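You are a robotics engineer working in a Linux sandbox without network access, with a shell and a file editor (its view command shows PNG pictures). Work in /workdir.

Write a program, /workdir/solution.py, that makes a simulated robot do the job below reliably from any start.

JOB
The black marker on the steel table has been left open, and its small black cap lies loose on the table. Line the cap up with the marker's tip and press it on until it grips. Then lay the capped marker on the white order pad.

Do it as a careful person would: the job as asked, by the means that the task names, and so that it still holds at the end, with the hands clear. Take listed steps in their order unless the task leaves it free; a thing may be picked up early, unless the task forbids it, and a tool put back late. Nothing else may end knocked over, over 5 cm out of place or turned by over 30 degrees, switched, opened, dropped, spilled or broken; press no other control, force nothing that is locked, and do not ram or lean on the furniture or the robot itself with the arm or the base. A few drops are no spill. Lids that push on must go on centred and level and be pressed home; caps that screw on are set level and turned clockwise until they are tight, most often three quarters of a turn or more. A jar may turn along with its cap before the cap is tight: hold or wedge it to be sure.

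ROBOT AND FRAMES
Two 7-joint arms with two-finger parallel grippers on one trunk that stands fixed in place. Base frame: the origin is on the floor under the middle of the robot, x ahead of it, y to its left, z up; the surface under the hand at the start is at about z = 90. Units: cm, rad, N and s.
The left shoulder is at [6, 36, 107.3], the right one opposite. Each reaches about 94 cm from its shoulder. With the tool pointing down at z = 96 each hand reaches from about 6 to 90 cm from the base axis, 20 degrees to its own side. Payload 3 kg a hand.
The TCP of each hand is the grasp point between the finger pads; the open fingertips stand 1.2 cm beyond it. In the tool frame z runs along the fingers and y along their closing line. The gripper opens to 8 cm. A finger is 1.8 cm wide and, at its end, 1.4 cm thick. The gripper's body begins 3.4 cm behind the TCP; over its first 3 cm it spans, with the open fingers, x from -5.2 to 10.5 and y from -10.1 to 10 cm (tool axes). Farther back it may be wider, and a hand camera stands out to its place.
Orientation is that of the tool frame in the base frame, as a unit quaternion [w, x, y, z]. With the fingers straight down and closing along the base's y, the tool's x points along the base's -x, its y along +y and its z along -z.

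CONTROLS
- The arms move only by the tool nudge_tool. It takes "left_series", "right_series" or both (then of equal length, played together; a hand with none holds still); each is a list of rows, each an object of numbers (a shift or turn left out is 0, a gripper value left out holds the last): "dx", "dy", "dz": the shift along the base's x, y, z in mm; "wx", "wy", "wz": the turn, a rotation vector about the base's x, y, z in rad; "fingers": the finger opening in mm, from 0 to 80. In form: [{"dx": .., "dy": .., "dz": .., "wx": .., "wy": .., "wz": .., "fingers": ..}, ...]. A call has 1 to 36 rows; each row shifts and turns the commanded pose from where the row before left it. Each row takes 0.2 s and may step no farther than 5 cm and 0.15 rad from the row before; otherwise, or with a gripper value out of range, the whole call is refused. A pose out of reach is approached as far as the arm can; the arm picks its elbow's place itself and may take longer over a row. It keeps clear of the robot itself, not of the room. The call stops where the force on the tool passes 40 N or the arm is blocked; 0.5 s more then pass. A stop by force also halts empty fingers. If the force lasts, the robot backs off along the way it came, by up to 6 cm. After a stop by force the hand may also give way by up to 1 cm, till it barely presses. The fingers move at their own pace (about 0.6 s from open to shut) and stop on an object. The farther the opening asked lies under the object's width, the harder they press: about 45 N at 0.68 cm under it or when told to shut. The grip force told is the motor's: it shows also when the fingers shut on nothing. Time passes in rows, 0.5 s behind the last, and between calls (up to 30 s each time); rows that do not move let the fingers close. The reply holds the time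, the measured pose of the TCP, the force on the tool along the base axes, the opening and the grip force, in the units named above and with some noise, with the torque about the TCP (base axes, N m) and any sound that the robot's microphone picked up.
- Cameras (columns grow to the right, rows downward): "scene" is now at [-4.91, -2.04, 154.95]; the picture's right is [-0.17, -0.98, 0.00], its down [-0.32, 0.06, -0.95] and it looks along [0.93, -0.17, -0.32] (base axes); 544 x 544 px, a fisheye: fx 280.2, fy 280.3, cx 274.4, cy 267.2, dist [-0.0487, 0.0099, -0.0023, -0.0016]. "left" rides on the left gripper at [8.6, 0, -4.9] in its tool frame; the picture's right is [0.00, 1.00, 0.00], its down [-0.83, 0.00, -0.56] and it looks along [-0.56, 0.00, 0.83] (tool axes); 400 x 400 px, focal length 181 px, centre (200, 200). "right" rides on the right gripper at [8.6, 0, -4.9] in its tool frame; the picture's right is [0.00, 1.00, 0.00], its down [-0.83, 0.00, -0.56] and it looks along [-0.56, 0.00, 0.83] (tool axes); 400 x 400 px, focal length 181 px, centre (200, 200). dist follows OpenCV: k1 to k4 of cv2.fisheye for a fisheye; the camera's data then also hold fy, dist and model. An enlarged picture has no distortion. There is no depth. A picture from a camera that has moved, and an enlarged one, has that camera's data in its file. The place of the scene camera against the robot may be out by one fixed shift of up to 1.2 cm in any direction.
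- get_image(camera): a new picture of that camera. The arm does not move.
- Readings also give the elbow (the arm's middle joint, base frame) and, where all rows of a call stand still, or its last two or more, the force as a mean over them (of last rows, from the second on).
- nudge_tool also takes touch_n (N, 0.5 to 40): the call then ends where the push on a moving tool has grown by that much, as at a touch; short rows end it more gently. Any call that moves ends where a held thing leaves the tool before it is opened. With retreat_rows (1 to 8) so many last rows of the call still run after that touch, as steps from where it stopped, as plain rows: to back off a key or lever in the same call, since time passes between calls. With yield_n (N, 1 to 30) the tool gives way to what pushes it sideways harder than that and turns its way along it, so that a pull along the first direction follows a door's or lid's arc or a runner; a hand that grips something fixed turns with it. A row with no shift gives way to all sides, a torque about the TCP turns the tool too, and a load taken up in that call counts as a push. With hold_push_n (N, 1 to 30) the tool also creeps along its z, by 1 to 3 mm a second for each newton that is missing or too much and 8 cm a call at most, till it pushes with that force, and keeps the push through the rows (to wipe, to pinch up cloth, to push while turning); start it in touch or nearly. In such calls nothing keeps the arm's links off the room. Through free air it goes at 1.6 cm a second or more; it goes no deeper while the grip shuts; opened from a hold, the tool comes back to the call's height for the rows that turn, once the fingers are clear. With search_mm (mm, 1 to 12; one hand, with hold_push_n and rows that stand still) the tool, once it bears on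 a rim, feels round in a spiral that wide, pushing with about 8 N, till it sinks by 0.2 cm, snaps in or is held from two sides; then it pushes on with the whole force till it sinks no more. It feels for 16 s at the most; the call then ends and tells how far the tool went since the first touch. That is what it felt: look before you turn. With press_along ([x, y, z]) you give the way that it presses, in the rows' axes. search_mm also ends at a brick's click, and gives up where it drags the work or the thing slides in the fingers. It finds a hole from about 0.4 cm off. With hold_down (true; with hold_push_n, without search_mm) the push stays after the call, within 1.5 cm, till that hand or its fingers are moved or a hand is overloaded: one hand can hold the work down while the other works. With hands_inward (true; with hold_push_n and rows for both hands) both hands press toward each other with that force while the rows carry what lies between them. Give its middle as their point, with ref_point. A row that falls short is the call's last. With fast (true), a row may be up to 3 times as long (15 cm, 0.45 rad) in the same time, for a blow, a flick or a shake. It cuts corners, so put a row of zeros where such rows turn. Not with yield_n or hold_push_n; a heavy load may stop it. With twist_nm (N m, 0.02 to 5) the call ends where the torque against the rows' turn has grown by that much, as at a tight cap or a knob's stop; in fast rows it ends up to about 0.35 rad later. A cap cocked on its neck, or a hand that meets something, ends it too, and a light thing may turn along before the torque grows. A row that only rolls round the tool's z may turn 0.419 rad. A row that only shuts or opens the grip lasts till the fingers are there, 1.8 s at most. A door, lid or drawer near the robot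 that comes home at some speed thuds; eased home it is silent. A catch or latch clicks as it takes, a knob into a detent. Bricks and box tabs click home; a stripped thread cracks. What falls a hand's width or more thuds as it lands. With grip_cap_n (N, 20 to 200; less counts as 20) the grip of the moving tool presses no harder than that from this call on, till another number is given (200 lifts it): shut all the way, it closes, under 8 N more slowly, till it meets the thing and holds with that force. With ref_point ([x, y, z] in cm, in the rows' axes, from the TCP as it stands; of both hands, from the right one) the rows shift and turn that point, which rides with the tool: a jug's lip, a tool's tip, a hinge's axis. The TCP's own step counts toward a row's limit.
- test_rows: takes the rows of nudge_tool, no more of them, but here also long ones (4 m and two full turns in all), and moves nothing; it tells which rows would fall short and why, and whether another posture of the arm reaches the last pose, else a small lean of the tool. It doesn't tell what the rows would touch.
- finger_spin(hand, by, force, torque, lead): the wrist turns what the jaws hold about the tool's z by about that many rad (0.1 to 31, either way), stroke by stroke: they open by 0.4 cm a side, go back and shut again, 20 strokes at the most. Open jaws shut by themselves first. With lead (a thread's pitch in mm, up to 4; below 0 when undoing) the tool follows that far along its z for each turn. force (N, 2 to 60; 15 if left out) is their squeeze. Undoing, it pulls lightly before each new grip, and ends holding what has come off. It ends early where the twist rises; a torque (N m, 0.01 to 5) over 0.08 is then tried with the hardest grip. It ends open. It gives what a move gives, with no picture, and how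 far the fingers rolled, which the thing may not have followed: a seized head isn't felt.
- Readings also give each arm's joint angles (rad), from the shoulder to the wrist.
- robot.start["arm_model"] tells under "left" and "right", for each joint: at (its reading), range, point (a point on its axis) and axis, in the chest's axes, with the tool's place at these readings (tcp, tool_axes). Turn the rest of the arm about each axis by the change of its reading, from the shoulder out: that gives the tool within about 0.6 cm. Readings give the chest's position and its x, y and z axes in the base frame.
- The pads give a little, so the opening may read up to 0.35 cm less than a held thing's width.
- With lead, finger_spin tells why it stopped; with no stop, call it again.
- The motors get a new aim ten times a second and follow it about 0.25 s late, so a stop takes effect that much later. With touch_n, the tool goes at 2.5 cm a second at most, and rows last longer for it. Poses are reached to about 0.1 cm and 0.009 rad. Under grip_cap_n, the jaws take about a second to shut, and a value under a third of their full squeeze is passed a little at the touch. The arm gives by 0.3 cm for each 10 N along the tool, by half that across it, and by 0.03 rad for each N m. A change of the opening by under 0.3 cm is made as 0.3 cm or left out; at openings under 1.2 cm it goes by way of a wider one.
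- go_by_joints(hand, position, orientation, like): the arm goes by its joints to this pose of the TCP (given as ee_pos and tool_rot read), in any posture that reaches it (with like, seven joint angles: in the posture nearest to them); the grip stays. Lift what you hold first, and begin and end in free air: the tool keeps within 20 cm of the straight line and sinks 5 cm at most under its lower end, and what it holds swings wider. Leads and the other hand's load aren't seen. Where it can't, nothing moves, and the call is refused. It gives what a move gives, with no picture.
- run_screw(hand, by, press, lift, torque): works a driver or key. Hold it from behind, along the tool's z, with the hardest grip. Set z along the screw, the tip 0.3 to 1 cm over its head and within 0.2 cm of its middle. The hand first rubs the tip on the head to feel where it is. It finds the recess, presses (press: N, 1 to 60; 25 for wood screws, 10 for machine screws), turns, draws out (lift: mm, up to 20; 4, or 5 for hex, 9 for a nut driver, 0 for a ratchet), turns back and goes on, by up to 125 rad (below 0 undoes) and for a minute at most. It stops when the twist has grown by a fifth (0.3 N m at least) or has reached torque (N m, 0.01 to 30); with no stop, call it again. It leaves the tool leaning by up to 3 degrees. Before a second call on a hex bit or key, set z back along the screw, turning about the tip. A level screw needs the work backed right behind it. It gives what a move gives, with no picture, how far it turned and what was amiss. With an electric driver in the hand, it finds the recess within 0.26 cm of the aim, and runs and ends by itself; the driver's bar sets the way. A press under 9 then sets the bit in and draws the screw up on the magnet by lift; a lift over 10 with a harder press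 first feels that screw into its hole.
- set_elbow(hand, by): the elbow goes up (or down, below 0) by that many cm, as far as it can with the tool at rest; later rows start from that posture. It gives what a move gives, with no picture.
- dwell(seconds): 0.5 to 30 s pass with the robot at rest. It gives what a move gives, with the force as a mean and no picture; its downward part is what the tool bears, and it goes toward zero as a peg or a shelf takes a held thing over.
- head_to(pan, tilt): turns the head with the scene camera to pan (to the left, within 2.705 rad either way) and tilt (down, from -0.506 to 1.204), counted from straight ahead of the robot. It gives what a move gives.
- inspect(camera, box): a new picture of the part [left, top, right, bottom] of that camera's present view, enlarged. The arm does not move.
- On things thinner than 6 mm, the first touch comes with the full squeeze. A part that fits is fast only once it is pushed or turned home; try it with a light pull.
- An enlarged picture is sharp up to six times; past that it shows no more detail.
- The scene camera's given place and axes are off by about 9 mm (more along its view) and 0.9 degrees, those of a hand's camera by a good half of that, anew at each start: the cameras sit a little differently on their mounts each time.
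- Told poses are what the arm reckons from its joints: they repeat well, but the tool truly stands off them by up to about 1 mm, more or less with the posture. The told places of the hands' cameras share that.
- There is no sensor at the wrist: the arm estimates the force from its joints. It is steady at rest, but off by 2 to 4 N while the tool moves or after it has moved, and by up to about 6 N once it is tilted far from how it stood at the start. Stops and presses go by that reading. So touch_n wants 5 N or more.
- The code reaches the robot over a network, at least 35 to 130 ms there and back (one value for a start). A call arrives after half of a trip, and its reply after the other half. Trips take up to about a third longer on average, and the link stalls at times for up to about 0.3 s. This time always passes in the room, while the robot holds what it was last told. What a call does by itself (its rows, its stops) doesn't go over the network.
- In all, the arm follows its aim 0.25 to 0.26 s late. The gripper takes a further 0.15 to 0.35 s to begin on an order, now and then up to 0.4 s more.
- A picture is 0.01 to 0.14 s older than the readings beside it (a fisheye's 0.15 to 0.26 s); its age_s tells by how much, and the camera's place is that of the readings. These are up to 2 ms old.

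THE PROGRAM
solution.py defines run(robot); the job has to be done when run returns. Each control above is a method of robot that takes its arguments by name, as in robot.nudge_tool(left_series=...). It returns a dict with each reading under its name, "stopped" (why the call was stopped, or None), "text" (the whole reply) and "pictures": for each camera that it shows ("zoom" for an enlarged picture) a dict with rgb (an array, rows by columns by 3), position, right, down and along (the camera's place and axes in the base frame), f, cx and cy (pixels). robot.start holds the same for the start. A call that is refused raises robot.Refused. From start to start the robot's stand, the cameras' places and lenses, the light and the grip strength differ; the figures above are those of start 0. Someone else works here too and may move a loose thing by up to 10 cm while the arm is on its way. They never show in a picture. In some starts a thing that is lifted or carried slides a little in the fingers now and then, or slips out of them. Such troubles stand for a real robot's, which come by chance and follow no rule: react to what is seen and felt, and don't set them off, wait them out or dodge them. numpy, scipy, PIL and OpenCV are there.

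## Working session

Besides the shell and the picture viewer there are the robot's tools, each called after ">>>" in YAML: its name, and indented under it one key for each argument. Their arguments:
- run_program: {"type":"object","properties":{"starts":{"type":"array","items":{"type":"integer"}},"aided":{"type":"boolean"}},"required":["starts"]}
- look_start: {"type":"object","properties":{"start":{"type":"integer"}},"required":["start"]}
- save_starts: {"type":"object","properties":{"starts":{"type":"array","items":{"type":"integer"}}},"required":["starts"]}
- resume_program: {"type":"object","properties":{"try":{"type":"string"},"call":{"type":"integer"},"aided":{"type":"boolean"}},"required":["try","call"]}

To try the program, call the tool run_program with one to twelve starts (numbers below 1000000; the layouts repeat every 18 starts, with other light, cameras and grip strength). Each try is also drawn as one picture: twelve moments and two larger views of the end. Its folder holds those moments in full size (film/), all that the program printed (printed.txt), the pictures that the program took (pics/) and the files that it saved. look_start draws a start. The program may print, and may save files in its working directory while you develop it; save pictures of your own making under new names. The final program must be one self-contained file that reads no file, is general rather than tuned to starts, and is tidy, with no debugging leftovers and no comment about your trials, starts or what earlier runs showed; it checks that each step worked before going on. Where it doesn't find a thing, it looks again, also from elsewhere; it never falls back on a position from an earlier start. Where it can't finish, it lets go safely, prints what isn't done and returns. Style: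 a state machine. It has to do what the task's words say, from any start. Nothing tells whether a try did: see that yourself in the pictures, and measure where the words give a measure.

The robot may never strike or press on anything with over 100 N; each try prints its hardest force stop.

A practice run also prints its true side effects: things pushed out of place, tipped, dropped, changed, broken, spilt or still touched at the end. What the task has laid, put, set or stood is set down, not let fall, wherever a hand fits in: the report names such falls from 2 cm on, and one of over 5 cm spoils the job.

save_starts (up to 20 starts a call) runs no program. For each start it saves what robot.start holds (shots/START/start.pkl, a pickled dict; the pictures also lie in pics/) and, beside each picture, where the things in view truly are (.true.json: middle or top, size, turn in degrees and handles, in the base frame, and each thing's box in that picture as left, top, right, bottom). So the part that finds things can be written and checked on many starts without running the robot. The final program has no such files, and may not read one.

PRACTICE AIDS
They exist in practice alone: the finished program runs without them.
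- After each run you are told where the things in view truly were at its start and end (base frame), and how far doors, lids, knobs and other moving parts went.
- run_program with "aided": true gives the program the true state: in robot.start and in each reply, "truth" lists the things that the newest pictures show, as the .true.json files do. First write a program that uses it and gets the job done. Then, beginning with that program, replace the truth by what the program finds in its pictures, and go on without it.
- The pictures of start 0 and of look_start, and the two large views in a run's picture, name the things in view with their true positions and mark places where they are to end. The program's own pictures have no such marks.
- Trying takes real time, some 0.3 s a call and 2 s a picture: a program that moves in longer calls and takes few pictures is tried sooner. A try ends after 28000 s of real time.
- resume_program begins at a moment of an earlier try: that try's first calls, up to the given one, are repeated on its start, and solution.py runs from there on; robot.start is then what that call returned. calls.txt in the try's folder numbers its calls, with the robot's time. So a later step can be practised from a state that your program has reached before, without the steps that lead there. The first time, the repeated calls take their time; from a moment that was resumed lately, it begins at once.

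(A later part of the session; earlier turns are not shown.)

View /workdir/runs/020_start100/film.png

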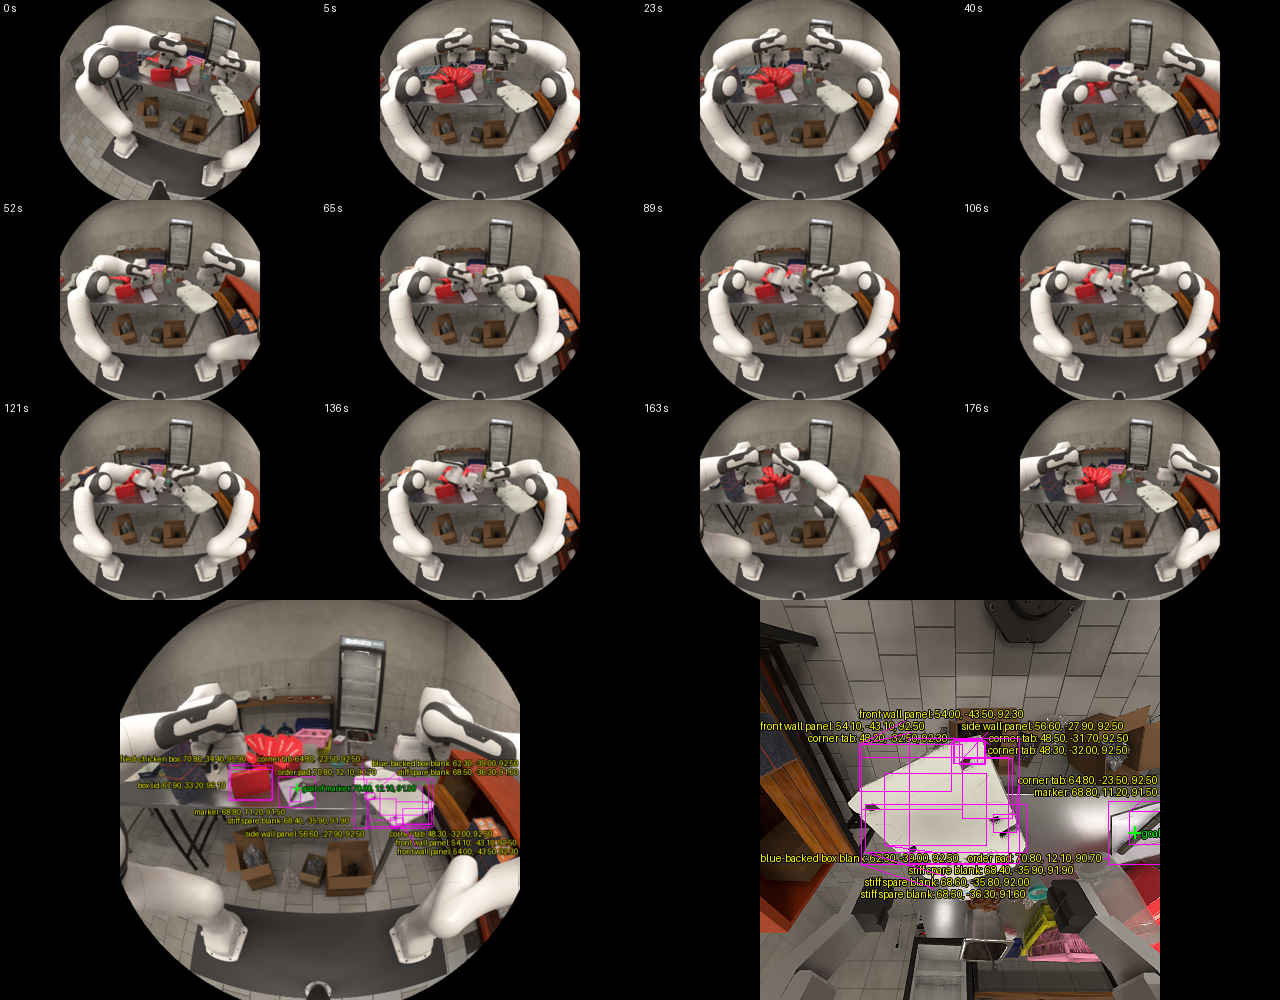

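```bash
cd /workdir && ls runs/020_start100 runs/020_start100/film runs/020_start100/pics && cat devlog.py && cat src/d_room.py src/e_poses.py
```

```text
runs/020_start100:
calls.txt
data.pkl
film
film.png
pics
printed.txt
solution.py

runs/020_start100/film:
00_0s.png
01_5s.png
02_23s.png
03_40s.png
04_52s.png
05_65s.png
06_89s.png
07_106s.png
08_121s.png
09_136s.png
10_163s.png
11_176s.png

runs/020_start100/pics:
000_left.json
000_left.png
000_right.json
000_right.png
000_scene.json
000_scene.png
005_scene.json
005_scene.png
006_zoom.json
006_zoom.png
007_zoom.json
007_zoom.png
008_zoom.json
008_zoom.png
009_zoom.json
009_zoom.png
010_zoom.json
010_zoom.png
011_zoom.json
011_zoom.png
012_zoom.json
012_zoom.png
013_zoom.json
013_zoom.png
015_zoom.json
015_zoom.png
018_zoom.json
018_zoom.png
019_zoom.json
019_zoom.png
021_zoom.json
021_zoom.png
022_zoom.json
022_zoom.png
024_zoom.json
024_zoom.png
025_zoom.json
025_zoom.png
028_zoom.json
028_zoom.png
029_zoom.json
029_zoom.png
031_zoom.json
031_zoom.png
032_zoom.json
032_zoom.png
041_zoom.json
041_zoom.png
046_zoom.json
046_zoom.png
066_zoom.json
066_zoom.png
073_zoom.json
073_zoom.png
090_zoom.json
090_zoom.png
091_zoom.json
091_zoom.png
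092_zoom.json
092_zoom.png
095_zoom.json
095_zoom.png
096_zoom.json
096_zoom.png
097_zoom.json
097_zoom.png
103_zoom.json
103_zoom.png
105_zoom.json
105_zoom.png
106_zoom.json
106_zoom.png
128_zoom.json
128_zoom.png
157_zoom.json
157_zoom.png
158_zoom.json
158_zoom.png
166_zoom.json
166_zoom.png


# ===== development only =====
import pickle as _pk, time as _time, traceback as _tb
np.set_printoptions(precision=2, suppress=True, linewidth=220)
_LOG = []
def _fmt(f):
    if f.placed is None: return 'none'
    if f.shape is None: return f'pad {f.placed[:3,3]} {np.degrees(heading_of(f.placed[:3,0])):.0f} sh {f.share:.2f}'
    n = {MARKER: 'MARKER', CAP: 'CAP', CAPPED: 'CAPPED'}[f.shape]
    return f'{n} {middle_of(f)} {"stand" if stands(f.placed) else round(np.degrees(heading_of(f.placed[:3,2])))} sh {f.share:.2f}'
def _pf(t): return f'{t[:3,3]} r{np.degrees(turn_between(facing(0), t)).round()}'
def _wrap(owner, name, show):
    g = globals()
    old = g[name] if owner is None else getattr(owner, name)
    def new(*a, **k):
        t0 = _time.process_time(); r = old(*a, **k)
        s = show(r, *a, **k)
        if s is not None: print(f'  [{_JOB[0].arms.reading["t"]:.0f} #{_N[0]}] {name} {s} ({_time.process_time()-t0:.1f}s)')
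        return r
    if owner is None: g[name] = new
    else: setattr(owner, name, new)
_JOB, _N = [None], [0]
def _truth(r):
    t = r.get('truth')
    if not t: return ''
    if isinstance(t, dict): t = t['things']
    return ' TRUE ' + ' '.join(f"{x['name'][-3:]}{x['centre']}{x['yaw']}/{x['tilt']}" for x in t if x['name'] in ('marker', 'marker cap'))
def _call(r, self, control, **k):
    _N[0] += 1
    if control in ('inspect', 'get_image'):
        h = k['camera']
        _LOG.append(dict(n=_N[0], cam=h, pic=list(r['pictures'].values())[0], truth=r.get('truth'), mount=self.mounts.get(h),
                         tools=[self.tool(x) for x in HANDS], gaps=[self.gap(x) for x in HANDS]))
    if control == 'test_rows': return None if 'every row' in r['text'] else 'REACH ' + list(k)[0] + r['text'][:150]
    if r.get('stopped') or r.get('heard'): return f"{list(k)[:1]} stopped={r.get('stopped')} heard={r.get('heard')}"
_wrap(Arms, 'call', _call)
_wrap(None, 'camera_error', lambda r, *a: f'{r[0]:.2f}')
_wrap(None, 'find_pad', lambda r, *a: _fmt(r))
_wrap(None, 'find_parts', lambda r, *a: ' | '.join(_fmt(f) for f in r[:3]))
_wrap(Skills, 'look_closely', lambda r, s, h: _fmt(r) + _truth(s.arms.reading))
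_wrap(Skills, 'hover', lambda r, s, h: f'{h} cost {r.cost:.1f} {_pf(r.tool)} open {r.opening} usable {r.usable} clear {s.clearance(Stance(h, r.tool, r.opening, None), s.obstacles(h)):.1f}')
_wrap(Skills, 'travel', lambda r, s, h, g: f'{h} {_pf(g)}')
_wrap(Skills, 'pick_up', lambda r, s, h: f'{h} gap {s.arms.gap(h)} F {s.arms.reading[h+"_grip_force"]} grip {s.holds[h].grip[:3,3]} {s.holds[h].grip[:3,2]}')
_wrap(Skills, 'let_go', lambda r, s, h: f'{h} {_fmt(s.resting[h])}')
def _mh(r, views, tools, holds, blockers, play):
    C, K = r.places; rel = inverse(K) @ C
    _LOG.append(dict(n=_N[0], measure=[h.grip for h in holds], play=play, out=[h.grip for h in r.holds], places=r.places, tools=tools))
    return f'sh {r.shares.ravel()} mouth {rel[:3,3]} ang {np.degrees(rel[:2,2]).round(1)} cap {r.holds[0].grip[:3,3]} {r.holds[0].grip[:3,2]} mk {r.holds[1].grip[:3,3]} {r.holds[1].grip[:3,2]}'
_wrap(None, 'measure_holds', _mh)
_wrap(Job, 'push_cap', lambda r, s, d: f'{d:.2f} F {r:.1f} rel {(inverse(s.sighted_pose(RIGHT)) @ s.sighted_pose(LEFT))[:3,3]}')
_oldroom = Room.__init__
def _room(self, points, pad, parts):
    _oldroom(self, points, pad, parts); print('  room front', round(self.front, 1), len(points))
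    _LOG.append(dict(room=points.astype('float32'), pad=pad, parts=[p.placed for p in parts]))
Room.__init__ = _room
for _s in State:
    if _s is not State.END: _wrap(Job, _s.name.lower(), lambda r, s: f'==> {r.name}')
def run(robot):
    job = _JOB[0] = Job(robot)
    try:
        if 'scenario' in globals(): scenario(job)
        else: job.run()
    except Exception: print('EXC', _tb.format_exc()[-1200:])
    _pk.dump(_LOG, open('data.pkl', 'wb'))
    print('\n' * 2500)
_wrap(None, 'end_shade', lambda r, v, c: f'{r:.2f} {_fmt(c)}')
_wrap(Skills, 'oriented', lambda r, s, h, p: _fmt(r) + _truth(s.arms.reading))
def _go(r, s, goals, **k):
    j = _JOB[0]
    if k.get('step') == 0.4:
        rel = inverse(j.sighted_pose(RIGHT)) @ j.sighted_pose(LEFT)
        return f'steer rel {rel[:3,3]} ang {np.degrees(rel[:2,2]).round(1)} FL {s.force(LEFT)} FR {s.force(RIGHT)}'
#
# ---------------------------------------------------------------------------------------------
# What stands about on the table
# ---------------------------------------------------------------------------------------------
def without_strays(points):
    return points[cKDTree(points).query_ball_point(points, 1.0, return_length=True) >= 12]


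def stereo_points(views):
    """Points on the edges in the first view; the others come in pairs taken to either side of it."""
    first = views[0]
    details = [np.arctan((blurred(view.grey, 0.5) - blurred(view.grey, 2.5)) / 6) for view in views]
    pixels = grid(np.arange(first.size[1]), np.arange(first.size[0]))[:, ::-1].reshape(*first.size[::-1], 2)
    rays = np.dstack([(pixels - first.centre) / first.focal, np.ones(first.grey.shape)]) @ first.camera[:3, :3].T
    nearness = np.linspace(0.002, 1 / 14, 160)
    costs = np.zeros((len(nearness), *first.grey.shape), np.float32)
    for cost, near in zip(costs, nearness):
        misfits = []
        for view, detail in zip(views[1:], details[1:]):
            places = view.project(first.eye + rays / near).astype(np.float32)
            seen = cv2.remap(detail, places, None, cv2.INTER_LINEAR, borderValue=9)
            misfits.append(blurred(np.minimum((seen - details[0]) ** 2, 1), 1.8))
        for one, other in zip(misfits[::2], misfits[1::2]):
            cost += 0.4 * np.minimum(one, other) + 0.05 * (one + other)
    best = costs.argmin(0)
    lowest = costs.min(0)
    rival = np.where(np.abs(np.arange(len(nearness))[:, None, None] - best) > 6, costs, np.inf).min(0)
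    texture = blurred(details[0] ** 2, 1.8)
    sure = (lowest < 0.4 * rival) & (lowest < 0.3 * texture) & (np.abs(details[0]) > 0.12 + 0.1 * first.noise)
    sure &= first.shows(pixels, 6) & (best > 0) & (best < len(nearness) - 1)
    before, after = (np.take_along_axis(costs, np.clip(best + k, 0, len(costs) - 1)[None], 0)[0] for k in (-1, 1))
    exact = best + 0.5 * (before - after) / np.maximum(before - 2 * lowest + after, 1e-9)
    return without_strays(first.eye + rays[sure] / np.interp(exact[sure], np.arange(len(nearness)), nearness)[:, None])


class Room:
    """The table, the pad and the things round them, from points seen on them; the parts are left out.

    Only top edges show reliably, so each point counts as a column that is the wider the higher it is.
    """

    def __init__(self, points, pad, parts):
        self.pad = pad
        self.front = np.percentile(points[np.abs(points[:, 2] - TABLE) < 1, 0], 2)
        for part in parts:
            points = points[part.shape.distance(moved(inverse(part.placed), points)) > 1.2]
        x, _, z = points.T
        points = without_strays(points[(z > TABLE + 2) & (z < TABLE + 32) & (x > self.front - 3)])
        self.corner, self.step = np.array([35.0, -55.0, TABLE - 2]), 0.5
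        heights = np.zeros((140, 220), np.float32)
        for row, column, layer in (points[points[:, 2].argsort()] - self.corner) / self.step:
            cv2.circle(heights, (round(16 * column), round(16 * row)), round(16 * 0.08 * layer), layer, -1, shift=4)
        solid = np.arange(90) < heights[..., None]
        solid[-1, -1, 0] = True
        self.field = self.step * (ndimage.distance_transform_edt(~solid) - ndimage.distance_transform_edt(solid))

    def distance(self, points):
        return ndimage.map_coordinates(self.field, ((points - self.corner) / self.step).T, order=1, mode='nearest')

    def within_pad(self, points):
        """How far inside the pad's border each point lies."""
        return (PAD_SIZE / 2 - np.abs(moved(inverse(self.pad), points)[..., :2])).min(-1)

    def ground(self, points):
        return TABLE + PAD_HEIGHT * (self.within_pad(points) > 0)


# ---------------------------------------------------------------------------------------------
# The hand, and the poses in which it takes, joins and puts down the parts
# ---------------------------------------------------------------------------------------------
PALM = [[(-2.1, 2.1), (-10.1, 10.1), (-10.4, -3.6)], [(-5.2, -2), (-1.75, 1.75), (-7.7, -4)]]
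CAMERA = [[(7, 10.6), (-2, 2), (-7.6, -4.2)], [(2, 7), (-0.7, 0.7), (-10, -6)]]
WRIST = [[(-4.5, 4.5), (-2.6, 2.6), (-24, -10)], [(-2.6, 2.6), (-4.5, 4.5), (-24, -10)],
         [(-7, -2), (-7.5, -2), (-14.5, -10.5)]]
MOST_HEADING = 2.1


def fingers(opening):
    def both(x, y, z):
        return [[x, sorted(side * (opening / 2 + np.array(y))), z] for side in (1, -1)]
    return both((-0.9, 0.9), (0, 1.4), (-1, 1.1)) + both((-1.05, 1.05), (0.6, 2.7), (-3.4, -0.7))


def whole_hand(opening):
    return Boxes(fingers(opening) + PALM + CAMERA + WRIST)


@lru_cache(maxsize=None)
def hand_surface(opening):
    return whole_hand(opening).surface(1.3)


def facing(heading, position=(0, 0, 0), lean=0.0):
    """The tool pointing down, its camera looking toward the heading; a lean raises the camera's side."""
    return aimed(position, -Z, -level(heading)) @ turn(lean * Y)


def above(tool):
    """The pose from which the hand comes down to this one."""
    return pose(5.5 * Z + 2.5 * unit(tool[:3, 0] * [1, 1, 0])) @ tool


def between(start, end, step):
    """Poses from start to end, at most step apart. Turns count from pointing down, so no wrist winds up."""
    first, last = (np.concatenate([tool[:3, 3], turn_between(facing(0), tool)]) for tool in (start, end))
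    length = max(np.linalg.norm((last - first)[:3]), 25 * np.linalg.norm((last - first)[3:]), 0.1 * step)
    return [motion(first + t * (last - first)) @ facing(0) for t in span(0, 1, step / length)]


Way = namedtuple('Way', 'flip along lean')
Way.__doc__ = """How a lying part is taken: the hand's heading against the part's, where on its axis, and the lean."""
BEST_WAY = {MARKER: Way(0, -4.5, 0), CAP: Way(np.pi, -2.4, 0.75), CAPPED: Way(0, CAPPED.middle, 0)}
Grasp = namedtuple('Grasp', 'cost tool opening usable')


def lying_grasp(placed, way, room):
    point = moved(placed, way.along * Z)
    ground = max(room.ground(point), point[2] - 1.4)
    height = ground + 0.2 + 1.2 * np.cos(way.lean) + 0.9 * abs(np.sin(way.lean))
    return facing(heading_of(placed[:3, 2]) + way.flip, (*point[:2], height), way.lean)


def wrist_turn(tool):
    return abs(heading_of(-tool[:3, 0]))


def grasps(part, room):
    """The ways to take a resting part. One that is not usable only serves to shift the part."""
    shape, placed, _ = part
    if stands(placed):
        point = moved(placed, -3.3 * Z)
        point[2] = max(room.ground(point) + 3.3, point[2] - 0.6)
        return [Grasp(abs(heading) + 4 - opening, facing(heading, point), opening, True)
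                for heading, opening in grid(span(-1.6, 1.6, 0.4), [4, 2.8])]
    best, options = BEST_WAY[shape], []
    places = [z for z in best.along + 0.8 * np.arange(-9, 9) if shape.z[0] + 0.7 < z < shape.z[-1] - 0.7]
    for flip, along, lean, opening in grid([0, np.pi], places, [-0.42, -0.3, -0.17, 0, 0.3, 0.6, 0.75], [4, 2.8]):
        tool = lying_grasp(placed, Way(flip, along, lean), room)
        behind, askew = best.along - along, abs(best.lean - lean)
        usable = shape is CAPPED or (flip == best.flip and -0.1 < behind < 1.7 and askew < 0.2)
        if wrist_turn(tool) < MOST_HEADING and not (shape is MARKER and along > -0.7):
            cost = 0.8 * abs(behind) + 5 * (askew if usable else abs(lean)) + 0.5 * (4 - opening) + wrist_turn(tool)
            options.append(Grasp(cost + (0 if usable else 10), tool, opening, usable))
    return options


def grip_on(part, tool):
    """How a part sits in the hand once the fingers have centred it; its x axis is their closing line."""
    middle = moved(inverse(tool), middle_of(part))
    axis = part.placed[:3, 2] @ tool[:3, :3]
    return aimed(middle * [1, 0, 1], axis * [1, 0, 1], Y) @ pose(-part.shape.middle * Z)


def putting(hold, heading, point):
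    """The pose of the tool at which the held part rests with its middle over this point of the ground."""
    x, _, z = hold.grip[:3, 2]
    upright = hold.shape is CAP and stands(hold.grip)
    tool = facing(heading, lean=np.arctan(-x / z if upright else z / x))
    height = hold.shape.length / 2 if upright else hold.shape.radius.max()
    return pose(point + height * Z - moved(tool @ hold.grip, hold.shape.middle * Z)) @ tool


def presented(shoulder, heading):
    """The pose of the marker for capping: its tip points across the table and a little upward."""
    return aimed(shoulder, level(heading) + np.tan(0.44) * Z, level(heading + np.pi / 2))


def opposite(marker, gap, offset=(0, 0)):
    """The pose of the cap in line with the marker, its mouth this far from the seat."""
    return marker @ aimed((*offset, gap), -Z, -Y)
```

```bash
cd /workdir && cat src/f_arms.py src/g_skills.py
```

```text
# ---------------------------------------------------------------------------------------------
# The robot
# ---------------------------------------------------------------------------------------------
LEFT, RIGHT = HANDS = 'left', 'right'
OTHER = {LEFT: RIGHT, RIGHT: LEFT}
SIDE = {LEFT: 1, RIGHT: -1}
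MOST_ROWS = 36


class Trouble(Exception):
    """A step did not work out."""


def camera_of(picture):
    return pose(picture['position'], np.column_stack([picture['right'], picture['down'], picture['along']]))


def rows_through(poses):
    """The rows that lead through these poses; what one row loses by rounding, the next makes up."""
    aim, rows = poses[0], []
    for target in poses[1:]:
        shift, spin = np.round(10 * (target - aim)[:3, 3], 1), np.round(turn_between(aim, target), 3)
        aim = pose(aim[:3, 3] + shift / 10, (turn(spin) @ aim)[:3, :3])
        rows.append(dict(zip(('dx', 'dy', 'dz', 'wx', 'wy', 'wz'), map(float, [*shift, *spin]))))
    return rows


class Arms:
    """The two hands, what they hold, and the cameras."""

    def __init__(self, robot):
        self.robot = robot
        self.reading = robot.start
        self.lenses = dict(robot.start['pictures'])
        self.mounts = {hand: inverse(self.tool(hand)) @ camera_of(self.lenses[hand]) for hand in HANDS}
        self.holds = {}
        self.heard = ''

    def call(self, control, **arguments):
        try:
            reply = getattr(self.robot, control)(**arguments)
        except self.robot.Refused as refusal:
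            raise Trouble(f'{control} was refused: {refusal}') from refusal
        if 'left_ee_pos' in reply:
            self.reading = reply
        self.heard += f" {reply.get('heard', '')}"
        return reply

    def tool(self, hand):
        w, x, y, z = self.reading[f'{hand}_tool_rot']
        return pose(self.reading[f'{hand}_ee_pos'], Rotation.from_quat([x, y, z, w]).as_matrix())

    def gap(self, hand):
        return self.reading[f'{hand}_finger_gap']

    def force(self, hand):
        return np.array(self.reading.get(f'{hand}_mean force', self.reading[f'{hand}_contact_force']))

    def held_pose(self, hand):
        return self.tool(hand) @ self.holds[hand].grip

    def grips_something(self, hand):
        return 1.0 < self.gap(hand) < 2.2

    def reaches(self, hand, poses):
        poses = [poses[round(k)] for k in np.linspace(0, len(poses) - 1, min(len(poses), MOST_ROWS))]
        return 'every row is in reach' in self.call('test_rows', **{f'{hand}_series': rows_through(poses)})['text']

    def move(self, goals, step=3.0, still=1, **options):
        """Moves the hands together, each straight toward its goal, and then keeps still for some rows."""
        series = {hand: rows_through(between(self.tool(hand), goal, step)) for hand, goal in goals.items()}
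        count = max(map(len, series.values())) + still
        for first in range(0, count, MOST_ROWS):
            rows = {f'{hand}_series': (rows + [{}] * count)[first:min(first + MOST_ROWS, count)]
                    for hand, rows in series.items()}
            if self.call('nudge_tool', **rows, **options)['stopped']:
                break
        for hand in self.holds:
            if not self.grips_something(hand):
                raise Trouble(f'the part has slipped out of the {hand} hand')

    def go(self, goals, **options):
        """A move that has to arrive."""
        self.move(goals, **options)
        for hand, goal in goals.items():
            if not near(self.tool(hand), goal, 0.6, 0.05):
                raise Trouble(f"the {hand} hand did not get there ({self.reading['stopped']})")

    def set_fingers(self, hand, opening):
        if abs(self.gap(hand) - opening) > 0.2:
            self.call('nudge_tool', **{f'{hand}_series': [{'fingers': float(10 * opening)}, {}, {}]})

    def enlarged(self, camera, centre, half):
        size = self.lenses[camera]['rgb'].shape[0]
        half = int(np.clip(half, size / 12, size / 2))
        column, row = map(int, np.clip(centre, half, size - half))
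        box = [column - half, row - half, column + half, row + half]
        return self.call('inspect', camera=camera, box=box)['pictures']['zoom']

    def view(self, hand, centre, half):
        picture = self.enlarged(hand, centre, half)
        return View(picture, self.tool(hand) @ self.mounts[hand])

    def look(self, hand, point, radius):
        """The view from this hand of what lies within radius of the point."""
        lens = self.lenses[hand]
        x, y, depth = moved(inverse(self.tool(hand) @ self.mounts[hand]), point)
        scale = lens['f'] / max(depth, 1.0)
        return self.view(hand, (lens['cx'] + scale * x, lens['cy'] + scale * y), scale * radius)

    def look_from_head(self, point):
        """The closest view of the point that the scene camera gives."""
        lens = self.lenses['scene']
        sight = unit(moved(inverse(camera_of(lens)), point))
        centre = (lens['cx'], lens['cy']) + lens['f'] * np.arccos(sight[2]) * unit(sight[:2])
        picture = self.enlarged('scene', centre, 0)
        return View(picture, camera_of(picture))

    def lower_head(self):
        self.call('head_to', pan=0.0, tilt=0.7)
        self.lenses['scene'] = self.call('get_image', camera='scene')['pictures']['scene']

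    def calibrate(self, hand):
        """Learns how the camera really sits on the hand from its view of the open fingers."""
        views = [self.view(hand, (column, 300), 70) for column in (90, 310)]
        share, error = camera_error(views, [8, 8], self.tool(hand))
        if share < 0.5:
            raise Trouble(f'the {hand} camera does not show the fingers clearly')
        self.mounts[hand] = inverse(error @ self.tool(hand)) @ views[0].camera

    def blockers(self):
        """The parts of the hands that can hide something from a camera."""
        return [(Boxes(fingers(self.gap(hand) + 0.1) + PALM), self.tool(hand)) for hand in HANDS]


# ---------------------------------------------------------------------------------------------
# Skills: choosing poses, getting there, finding and handling the parts
# ---------------------------------------------------------------------------------------------
Stance = namedtuple('Stance', 'hand tool opening hold')
Option = namedtuple('Option', 'cost stances result')
POSSIBLE, LIKELY, PAD_SEEN = 0.55, 0.66, 0.86
CERTAIN = {MARKER: 0.77, CAPPED: 0.72, CAP: 0.87, None: PAD_SEEN}
LOOKOUTS = [((-4, 0), 14), ((-10, -8), 22), ((2, 8), 30)]


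class Skills:
    """What the states of the job are made of. The cap belongs to the left hand, the marker to the right."""

    def __init__(self, robot):
        self.arms = Arms(robot)
        self.holds = self.arms.holds
        self.room = None
        self.shapes = {LEFT: [CAP], RIGHT: [MARKER]}
        self.resting = {}

    def other_part(self, hand):
        """The other hand's part, if it is known where it is, as a list of shape and pose."""
        other = OTHER[hand]
        if other in self.holds:
            return [(self.holds[other].shape, self.arms.held_pose(other))]
        return [self.resting[other][:2]] if other in self.resting and self.resting[other].share else []

    def stance(self, hand, tool):
        return Stance(hand, tool, round(self.arms.gap(hand), 1), self.holds.get(hand))

    def clearance(self, stance, obstacles):
        """The least room round a hand and its load. Fingers and load may come five times as near the ground."""
        points, radii = hand_surface(stance.opening), np.zeros(len(hand_surface(stance.opening)))
        if stance.hold:
            axis = moved(stance.hold.grip, stance.hold.shape.axis())
            points, radii = np.vstack([points, axis]), np.append(radii, np.full(len(axis), 0.5))
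        world = moved(stance.tool, points)
        gaps = [self.room.distance(world) - radii,
                np.where((points[:, 2] > -1) | (radii > 0), 5, 1) * (world[:, 2] - self.room.ground(world))]
        gaps += [shape.distance(moved(inverse(placed), world)) - radii for shape, placed in obstacles]
        return np.min(gaps)

    def obstacles(self, hand):
        other = OTHER[hand]
        return [(whole_hand(self.arms.gap(other)), self.arms.tool(other))] + self.other_part(hand)

    def choose(self, options, margin, obstacles, reachable, what):
        """The result of the cheapest option in reach; each cm that it lacks of the margin costs 10."""
        best, limit = None, 45.0
        for option in sorted(options, key=lambda option: option.cost):
            cost = option.cost
            for stance in option.stances:
                if cost < limit:
                    cost = max(cost, option.cost + 10 * (margin - self.clearance(stance, obstacles)))
            if cost < limit and reachable(option):
                best, limit = option, cost
        if best is None:
            raise Trouble(f'there is no room to {what}')
        return best.result

    def in_reach(self, option):
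        return all(self.arms.reaches(hand, between(self.arms.tool(hand), tool, 8))
                   for hand, tool, _, _ in option.stances[::2])

    def travel(self, hand, goal):
        """Takes the hand to the goal, straight or by the lowest way over what stands between."""
        def way(corners):
            return [tool for start, end in zip(corners, corners[1:]) for tool in between(start, end, 2.5)]

        start, obstacles = self.arms.tool(hand), self.obstacles(hand)
        top = max(start[2, 3], goal[2, 3])
        routes = [[start, goal]] + [[start, *(pose((top + rise - end[2, 3]) * Z) @ end for end in (start, goal)), goal]
                                    for rise in (0, 3, 6, 10, 15, 21, 28)]
        margin = min(2.2, *(self.clearance(self.stance(hand, end), obstacles) for end in (start, goal))) - 0.2
        options = [Option(cost, [self.stance(hand, tool) for tool in way(route)], route)
                   for cost, route in enumerate(routes)]
        route = self.choose(options, margin, obstacles, lambda option: self.arms.reaches(hand, way(option.result)),
                            f'move the {hand} hand')
        for corner in route[1:]:
            if not near(self.arms.tool(hand), corner, 0.05, 0.005):
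                self.arms.go({hand: corner})

    def travel_to_any(self, hand, goals, what):
        """Takes the hand to the cheapest of these goals, given as cost and pose, that has room."""
        options = [Option(cost, [self.stance(hand, tool)], tool) for cost, tool in goals]
        self.travel(hand, self.choose(options, 2.5, self.obstacles(hand), self.in_reach, what))

    def park(self, hand):
        self.travel(hand, facing(0, (46, 33 * SIDE[hand], TABLE + 30)))

    def make_way(self, hand, point):
        """Takes this hand aside, so that the other one can work at the point."""
        if SIDE[hand] * (self.arms.tool(hand)[1, 3] - point[1]) > 23:
            return
        if hand not in self.holds:
            return self.park(hand)
        goals = []
        for inward, aside, height, heading in grid([5, 8, 11], [25, 28], [8, 10, 13, 16, 20, 25, 31], [-0.4, 0, 0.4]):
            place = self.room.front + inward, point[1] + SIDE[hand] * aside, TABLE + height
            goals.append((0.4 * (11 - inward) + 0.2 * (aside - 25) + 0.5 * height + abs(heading), facing(heading, place)))
        self.travel_to_any(hand, goals, 'wait')

    def lookouts(self, hand, point):
        """Takes the hand to one place after another from which to see the point; gives a radius to search."""
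        for offset, radius in LOOKOUTS:
            place = point[:2] + offset
            self.make_way(OTHER[hand], place)
            goals = [(0.3 * (height - 10 - radius) ** 2 / 10 + back, facing(0, (place[0] - back, place[1], TABLE + height)))
                     for height, back in grid([24, 29, 35, 40], [0, 6, 12])]
            self.travel_to_any(hand, goals, 'look from above')
            yield radius

    def may_rest(self, found):
        """Rules out a cap that would lie within something else: the edges of other things can pass for one."""
        return found.shape is not CAP or self.room is None or self.room.distance(middle_of(found)[None])[0] > 1.0

    def search(self, hand, shapes, point, radius, blockers):
        """Looks over the table round the point, and then closely at each likely place."""
        def parts_round(place, reach, step):
            view = self.arms.look(hand, place, reach)
            return list(filter(self.may_rest, find_parts(view, Plan(place, 1.25 * reach, step), shapes, blockers)))

        blockers, best = self.arms.blockers() + blockers, surest([])
        for guess in parts_round(np.array([*point[:2], TABLE]), radius + 3, 0.3)[:6 if CAP in shapes else 3]:
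            for found in parts_round(middle_of(guess), 0.6 * shapes[0].length + 3.5, 0.25):
                seen_twice = found.shape is guess.shape and lies_alike(found, guess, 1.0)
                best = surest([best, found, found._replace(share=seen_twice * (found.share + guess.share) / 2)])
            if best.share > CERTAIN[best.shape]:
                break
        return best

    def locate(self, hand):
        """Finds this hand's part anew, beginning where it was last known to be."""
        self.resting[hand] = self.resting[hand]._replace(share=0.0)
        point = middle_of(self.resting[hand])
        for radius in self.lookouts(hand, point):
            found = self.search(hand, self.shapes[hand], point, radius, self.other_part(hand))
            if found.share > LIKELY:
                self.resting[hand] = self.oriented(hand, found)
                return self.resting[hand]
        raise Trouble(f'the part for the {hand} hand is not to be seen')

    def oriented(self, hand, part):
        """A lying cap is looked at from either end: the darker one is its mouth. Other parts need no such look."""
        if part.shape is not CAP or stands(part.placed):
            return part
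        middle, shades = middle_of(part), []
        self.make_way(OTHER[hand], middle)
        for side in (1, -1):
            outward, goals = side * part.placed[:3, 2], []
            for height, heading in grid([14, 19, 25, 31], span(-2, 2, 0.25)):
                eye = (facing(heading) @ self.arms.mounts[hand])[:3, 3]
                if outward @ level(heading) < 0.1:
                    goals.append((0.3 * height + 2 * abs(heading), facing(heading, middle + height * (Z + 0.65 * outward) - eye)))
            self.travel_to_any(hand, goals, 'look at the end of the cap')
            view = self.arms.look(hand, middle, 4.5)
            shades.append(end_shade(view, self.fit_again(hand, view, part, [part.placed, reversed_pose(part)])))
        return part if shades[0] < shades[1] else part._replace(placed=reversed_pose(part))

    def fit_again(self, hand, view, part, starts):
        blockers = self.arms.blockers() + self.other_part(hand)
        found = polished(view, surest([find_near(view, part.shape, [start], 1.5, blockers) for start in starts]), blockers)
        if found.shape is not CAP or stands(found.placed):
            return found
        # One view tells the distance of so short a thing badly, but the ground that it lies on is known.
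        sight = middle_of(found) - view.eye
        rise = self.room.ground(middle_of(found)) + CAP.radius.max() - middle_of(found)[2]
        return found._replace(placed=pose(sight * rise / sight[2]) @ found.placed)

    def look_closely(self, hand):
        """Fits the resting part again, at or near the place where it is thought to be."""
        part = self.resting[hand]
        view = self.arms.look(hand, middle_of(part), 0.5 * part.shape.length + 3)
        return self.fit_again(hand, view, part, [part.placed] + [reversed_pose(part)] * (part.shape is not CAP))

    def locate_pad(self, hand):
        point = self.room.pad[:3, 3]
        for radius in self.lookouts(hand, point):
            pad = find_pad(self.arms.look(hand, point, radius + 8), Plan(point, radius + 12, 0.4), self.arms.blockers())
            if pad.share > PAD_SEEN:
                self.room.pad = pad.placed
                return
        raise Trouble('the order pad is not to be seen')

    def hover(self, hand):
        """Chooses how to take the resting part, and brings the opened hand above that grasp."""
        part = self.resting[hand]
        self.make_way(OTHER[hand], middle_of(part))
        options = [Option(grasp.cost, [Stance(hand, tool, grasp.opening, None) for tool in (grasp.tool, above(grasp.tool))],
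                          grasp) for grasp in grasps(part, self.room)]
        grasp = self.choose(options, 1.2, self.obstacles(hand), self.in_reach, f'take the part with the {hand} hand')
        self.arms.set_fingers(hand, grasp.opening)
        self.travel(hand, above(grasp.tool))
        return grasp

    def approach(self, hand):
        """Brings the open fingers round the part, following it if it is not where it was; returns the grasp."""
        if not self.resting[hand].share:
            self.locate(hand)
        grasp = self.hover(hand)
        for _ in range(6):
            expected, seen = self.resting[hand], self.look_closely(hand)
            borne_out = seen.share > (POSSIBLE if lies_alike(seen, expected, 0.8) else LIKELY)
            self.resting[hand] = seen if borne_out else self.locate(hand)
            grasp = self.hover(hand)
            if borne_out and lies_alike(seen, expected, 0.35):
                self.arms.go({hand: grasp.tool}, step=1.0, touch_n=8)
                return grasp
        raise Trouble(f'the part for the {hand} hand does not stay in place')

    def pick_up(self, hand):
        """Takes and lifts the part; tells whether the grip is one to work with."""
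        grasp = self.approach(hand)
        part = self.resting[hand]
        if grasp.usable and part.shape is not CAPPED and not lies_alike(self.look_closely(hand), part, 0.6):
            raise Trouble(f'the part is not between the fingers of the {hand} hand')
        self.arms.set_fingers(hand, 0)
        if not self.arms.grips_something(hand):
            raise Trouble(f'the {hand} hand has missed its part')
        self.holds[hand] = Hold(part.shape, grip_on(self.resting.pop(hand), self.arms.tool(hand)))
        self.arms.go({hand: pose(4 * Z) @ self.arms.tool(hand)}, step=1.0)
        return grasp.usable

    def put_stances(self, hand, tool):
        return [Stance(hand, pose(rise * Z) @ tool, 2.8, self.holds[hand]) for rise in (0.3, 4)]

    def put_down(self, hand, tool):
        """Lowers the held part to this pose until it is borne, lets go and draws the hand away."""
        self.travel(hand, pose(4 * Z) @ tool)
        self.arms.move({hand: pose(0.6 * Z) @ tool}, step=0.5, touch_n=8)
        self.arms.move({hand: pose(-0.5 * Z) @ tool}, step=0.25, touch_n=8)
        if self.arms.tool(hand)[2, 3] > tool[2, 3] + 1.0:
            raise Trouble('something is in the way where the part is to lie')
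        self.let_go(hand)

    def let_go(self, hand):
        self.resting[hand] = Found(self.holds[hand].shape, self.arms.held_pose(hand), 1.0)
        del self.holds[hand]
        self.arms.set_fingers(hand, 2.8)
        self.arms.go({hand: pose(5.5 * Z) @ self.arms.tool(hand)}, step=1.0)

    def set_aside(self, hand):
        """Puts the held part on a free, flat spot, away from the other one, where it can be taken in the best way."""
        hold, now, options = self.holds[hand], self.arms.tool(hand), []
        for inward, y, heading in grid(span(6, 20, 2), span(-24, 21, 3), span(-2, 2, 0.34)):
            point = np.array([self.room.front + inward, y, 0])
            tool = putting(hold, heading, point + self.room.ground(point) * Z)
            placed = tool @ hold.grip
            axis = moved(placed, hold.shape.axis())
            again = tool if stands(placed) else lying_grasp(placed, BEST_WAY[hold.shape], self.room)
            on_pad, from_edge = self.room.within_pad(axis), axis[:, 0].min() - self.room.front
            flat = on_pad.max() < -1.5 or on_pad.min() > 4
            if flat and from_edge > 3 and wrist_turn(again) < MOST_HEADING - 0.3:
                apart = min([14] + [shape.distance(moved(inverse(at), axis)).min() for shape, at in self.other_part(hand)])
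                cost = (0.15 * np.linalg.norm((tool - now)[:3, 3]) + np.linalg.norm(turn_between(now, tool))
                        + 1.5 * wrist_turn(again) + 14 - apart + 0.3 * max(0, 8 - from_edge))
                stances = [Stance(hand, pose(0.3 * Z) @ again, 4.0, None), Stance(hand, above(again), 4.0, None)]
                options.append(Option(cost, self.put_stances(hand, tool) + stances, tool))
        self.put_down(hand, self.choose(options, 2.4, self.obstacles(hand), self.in_reach, 'put the part down'))
```

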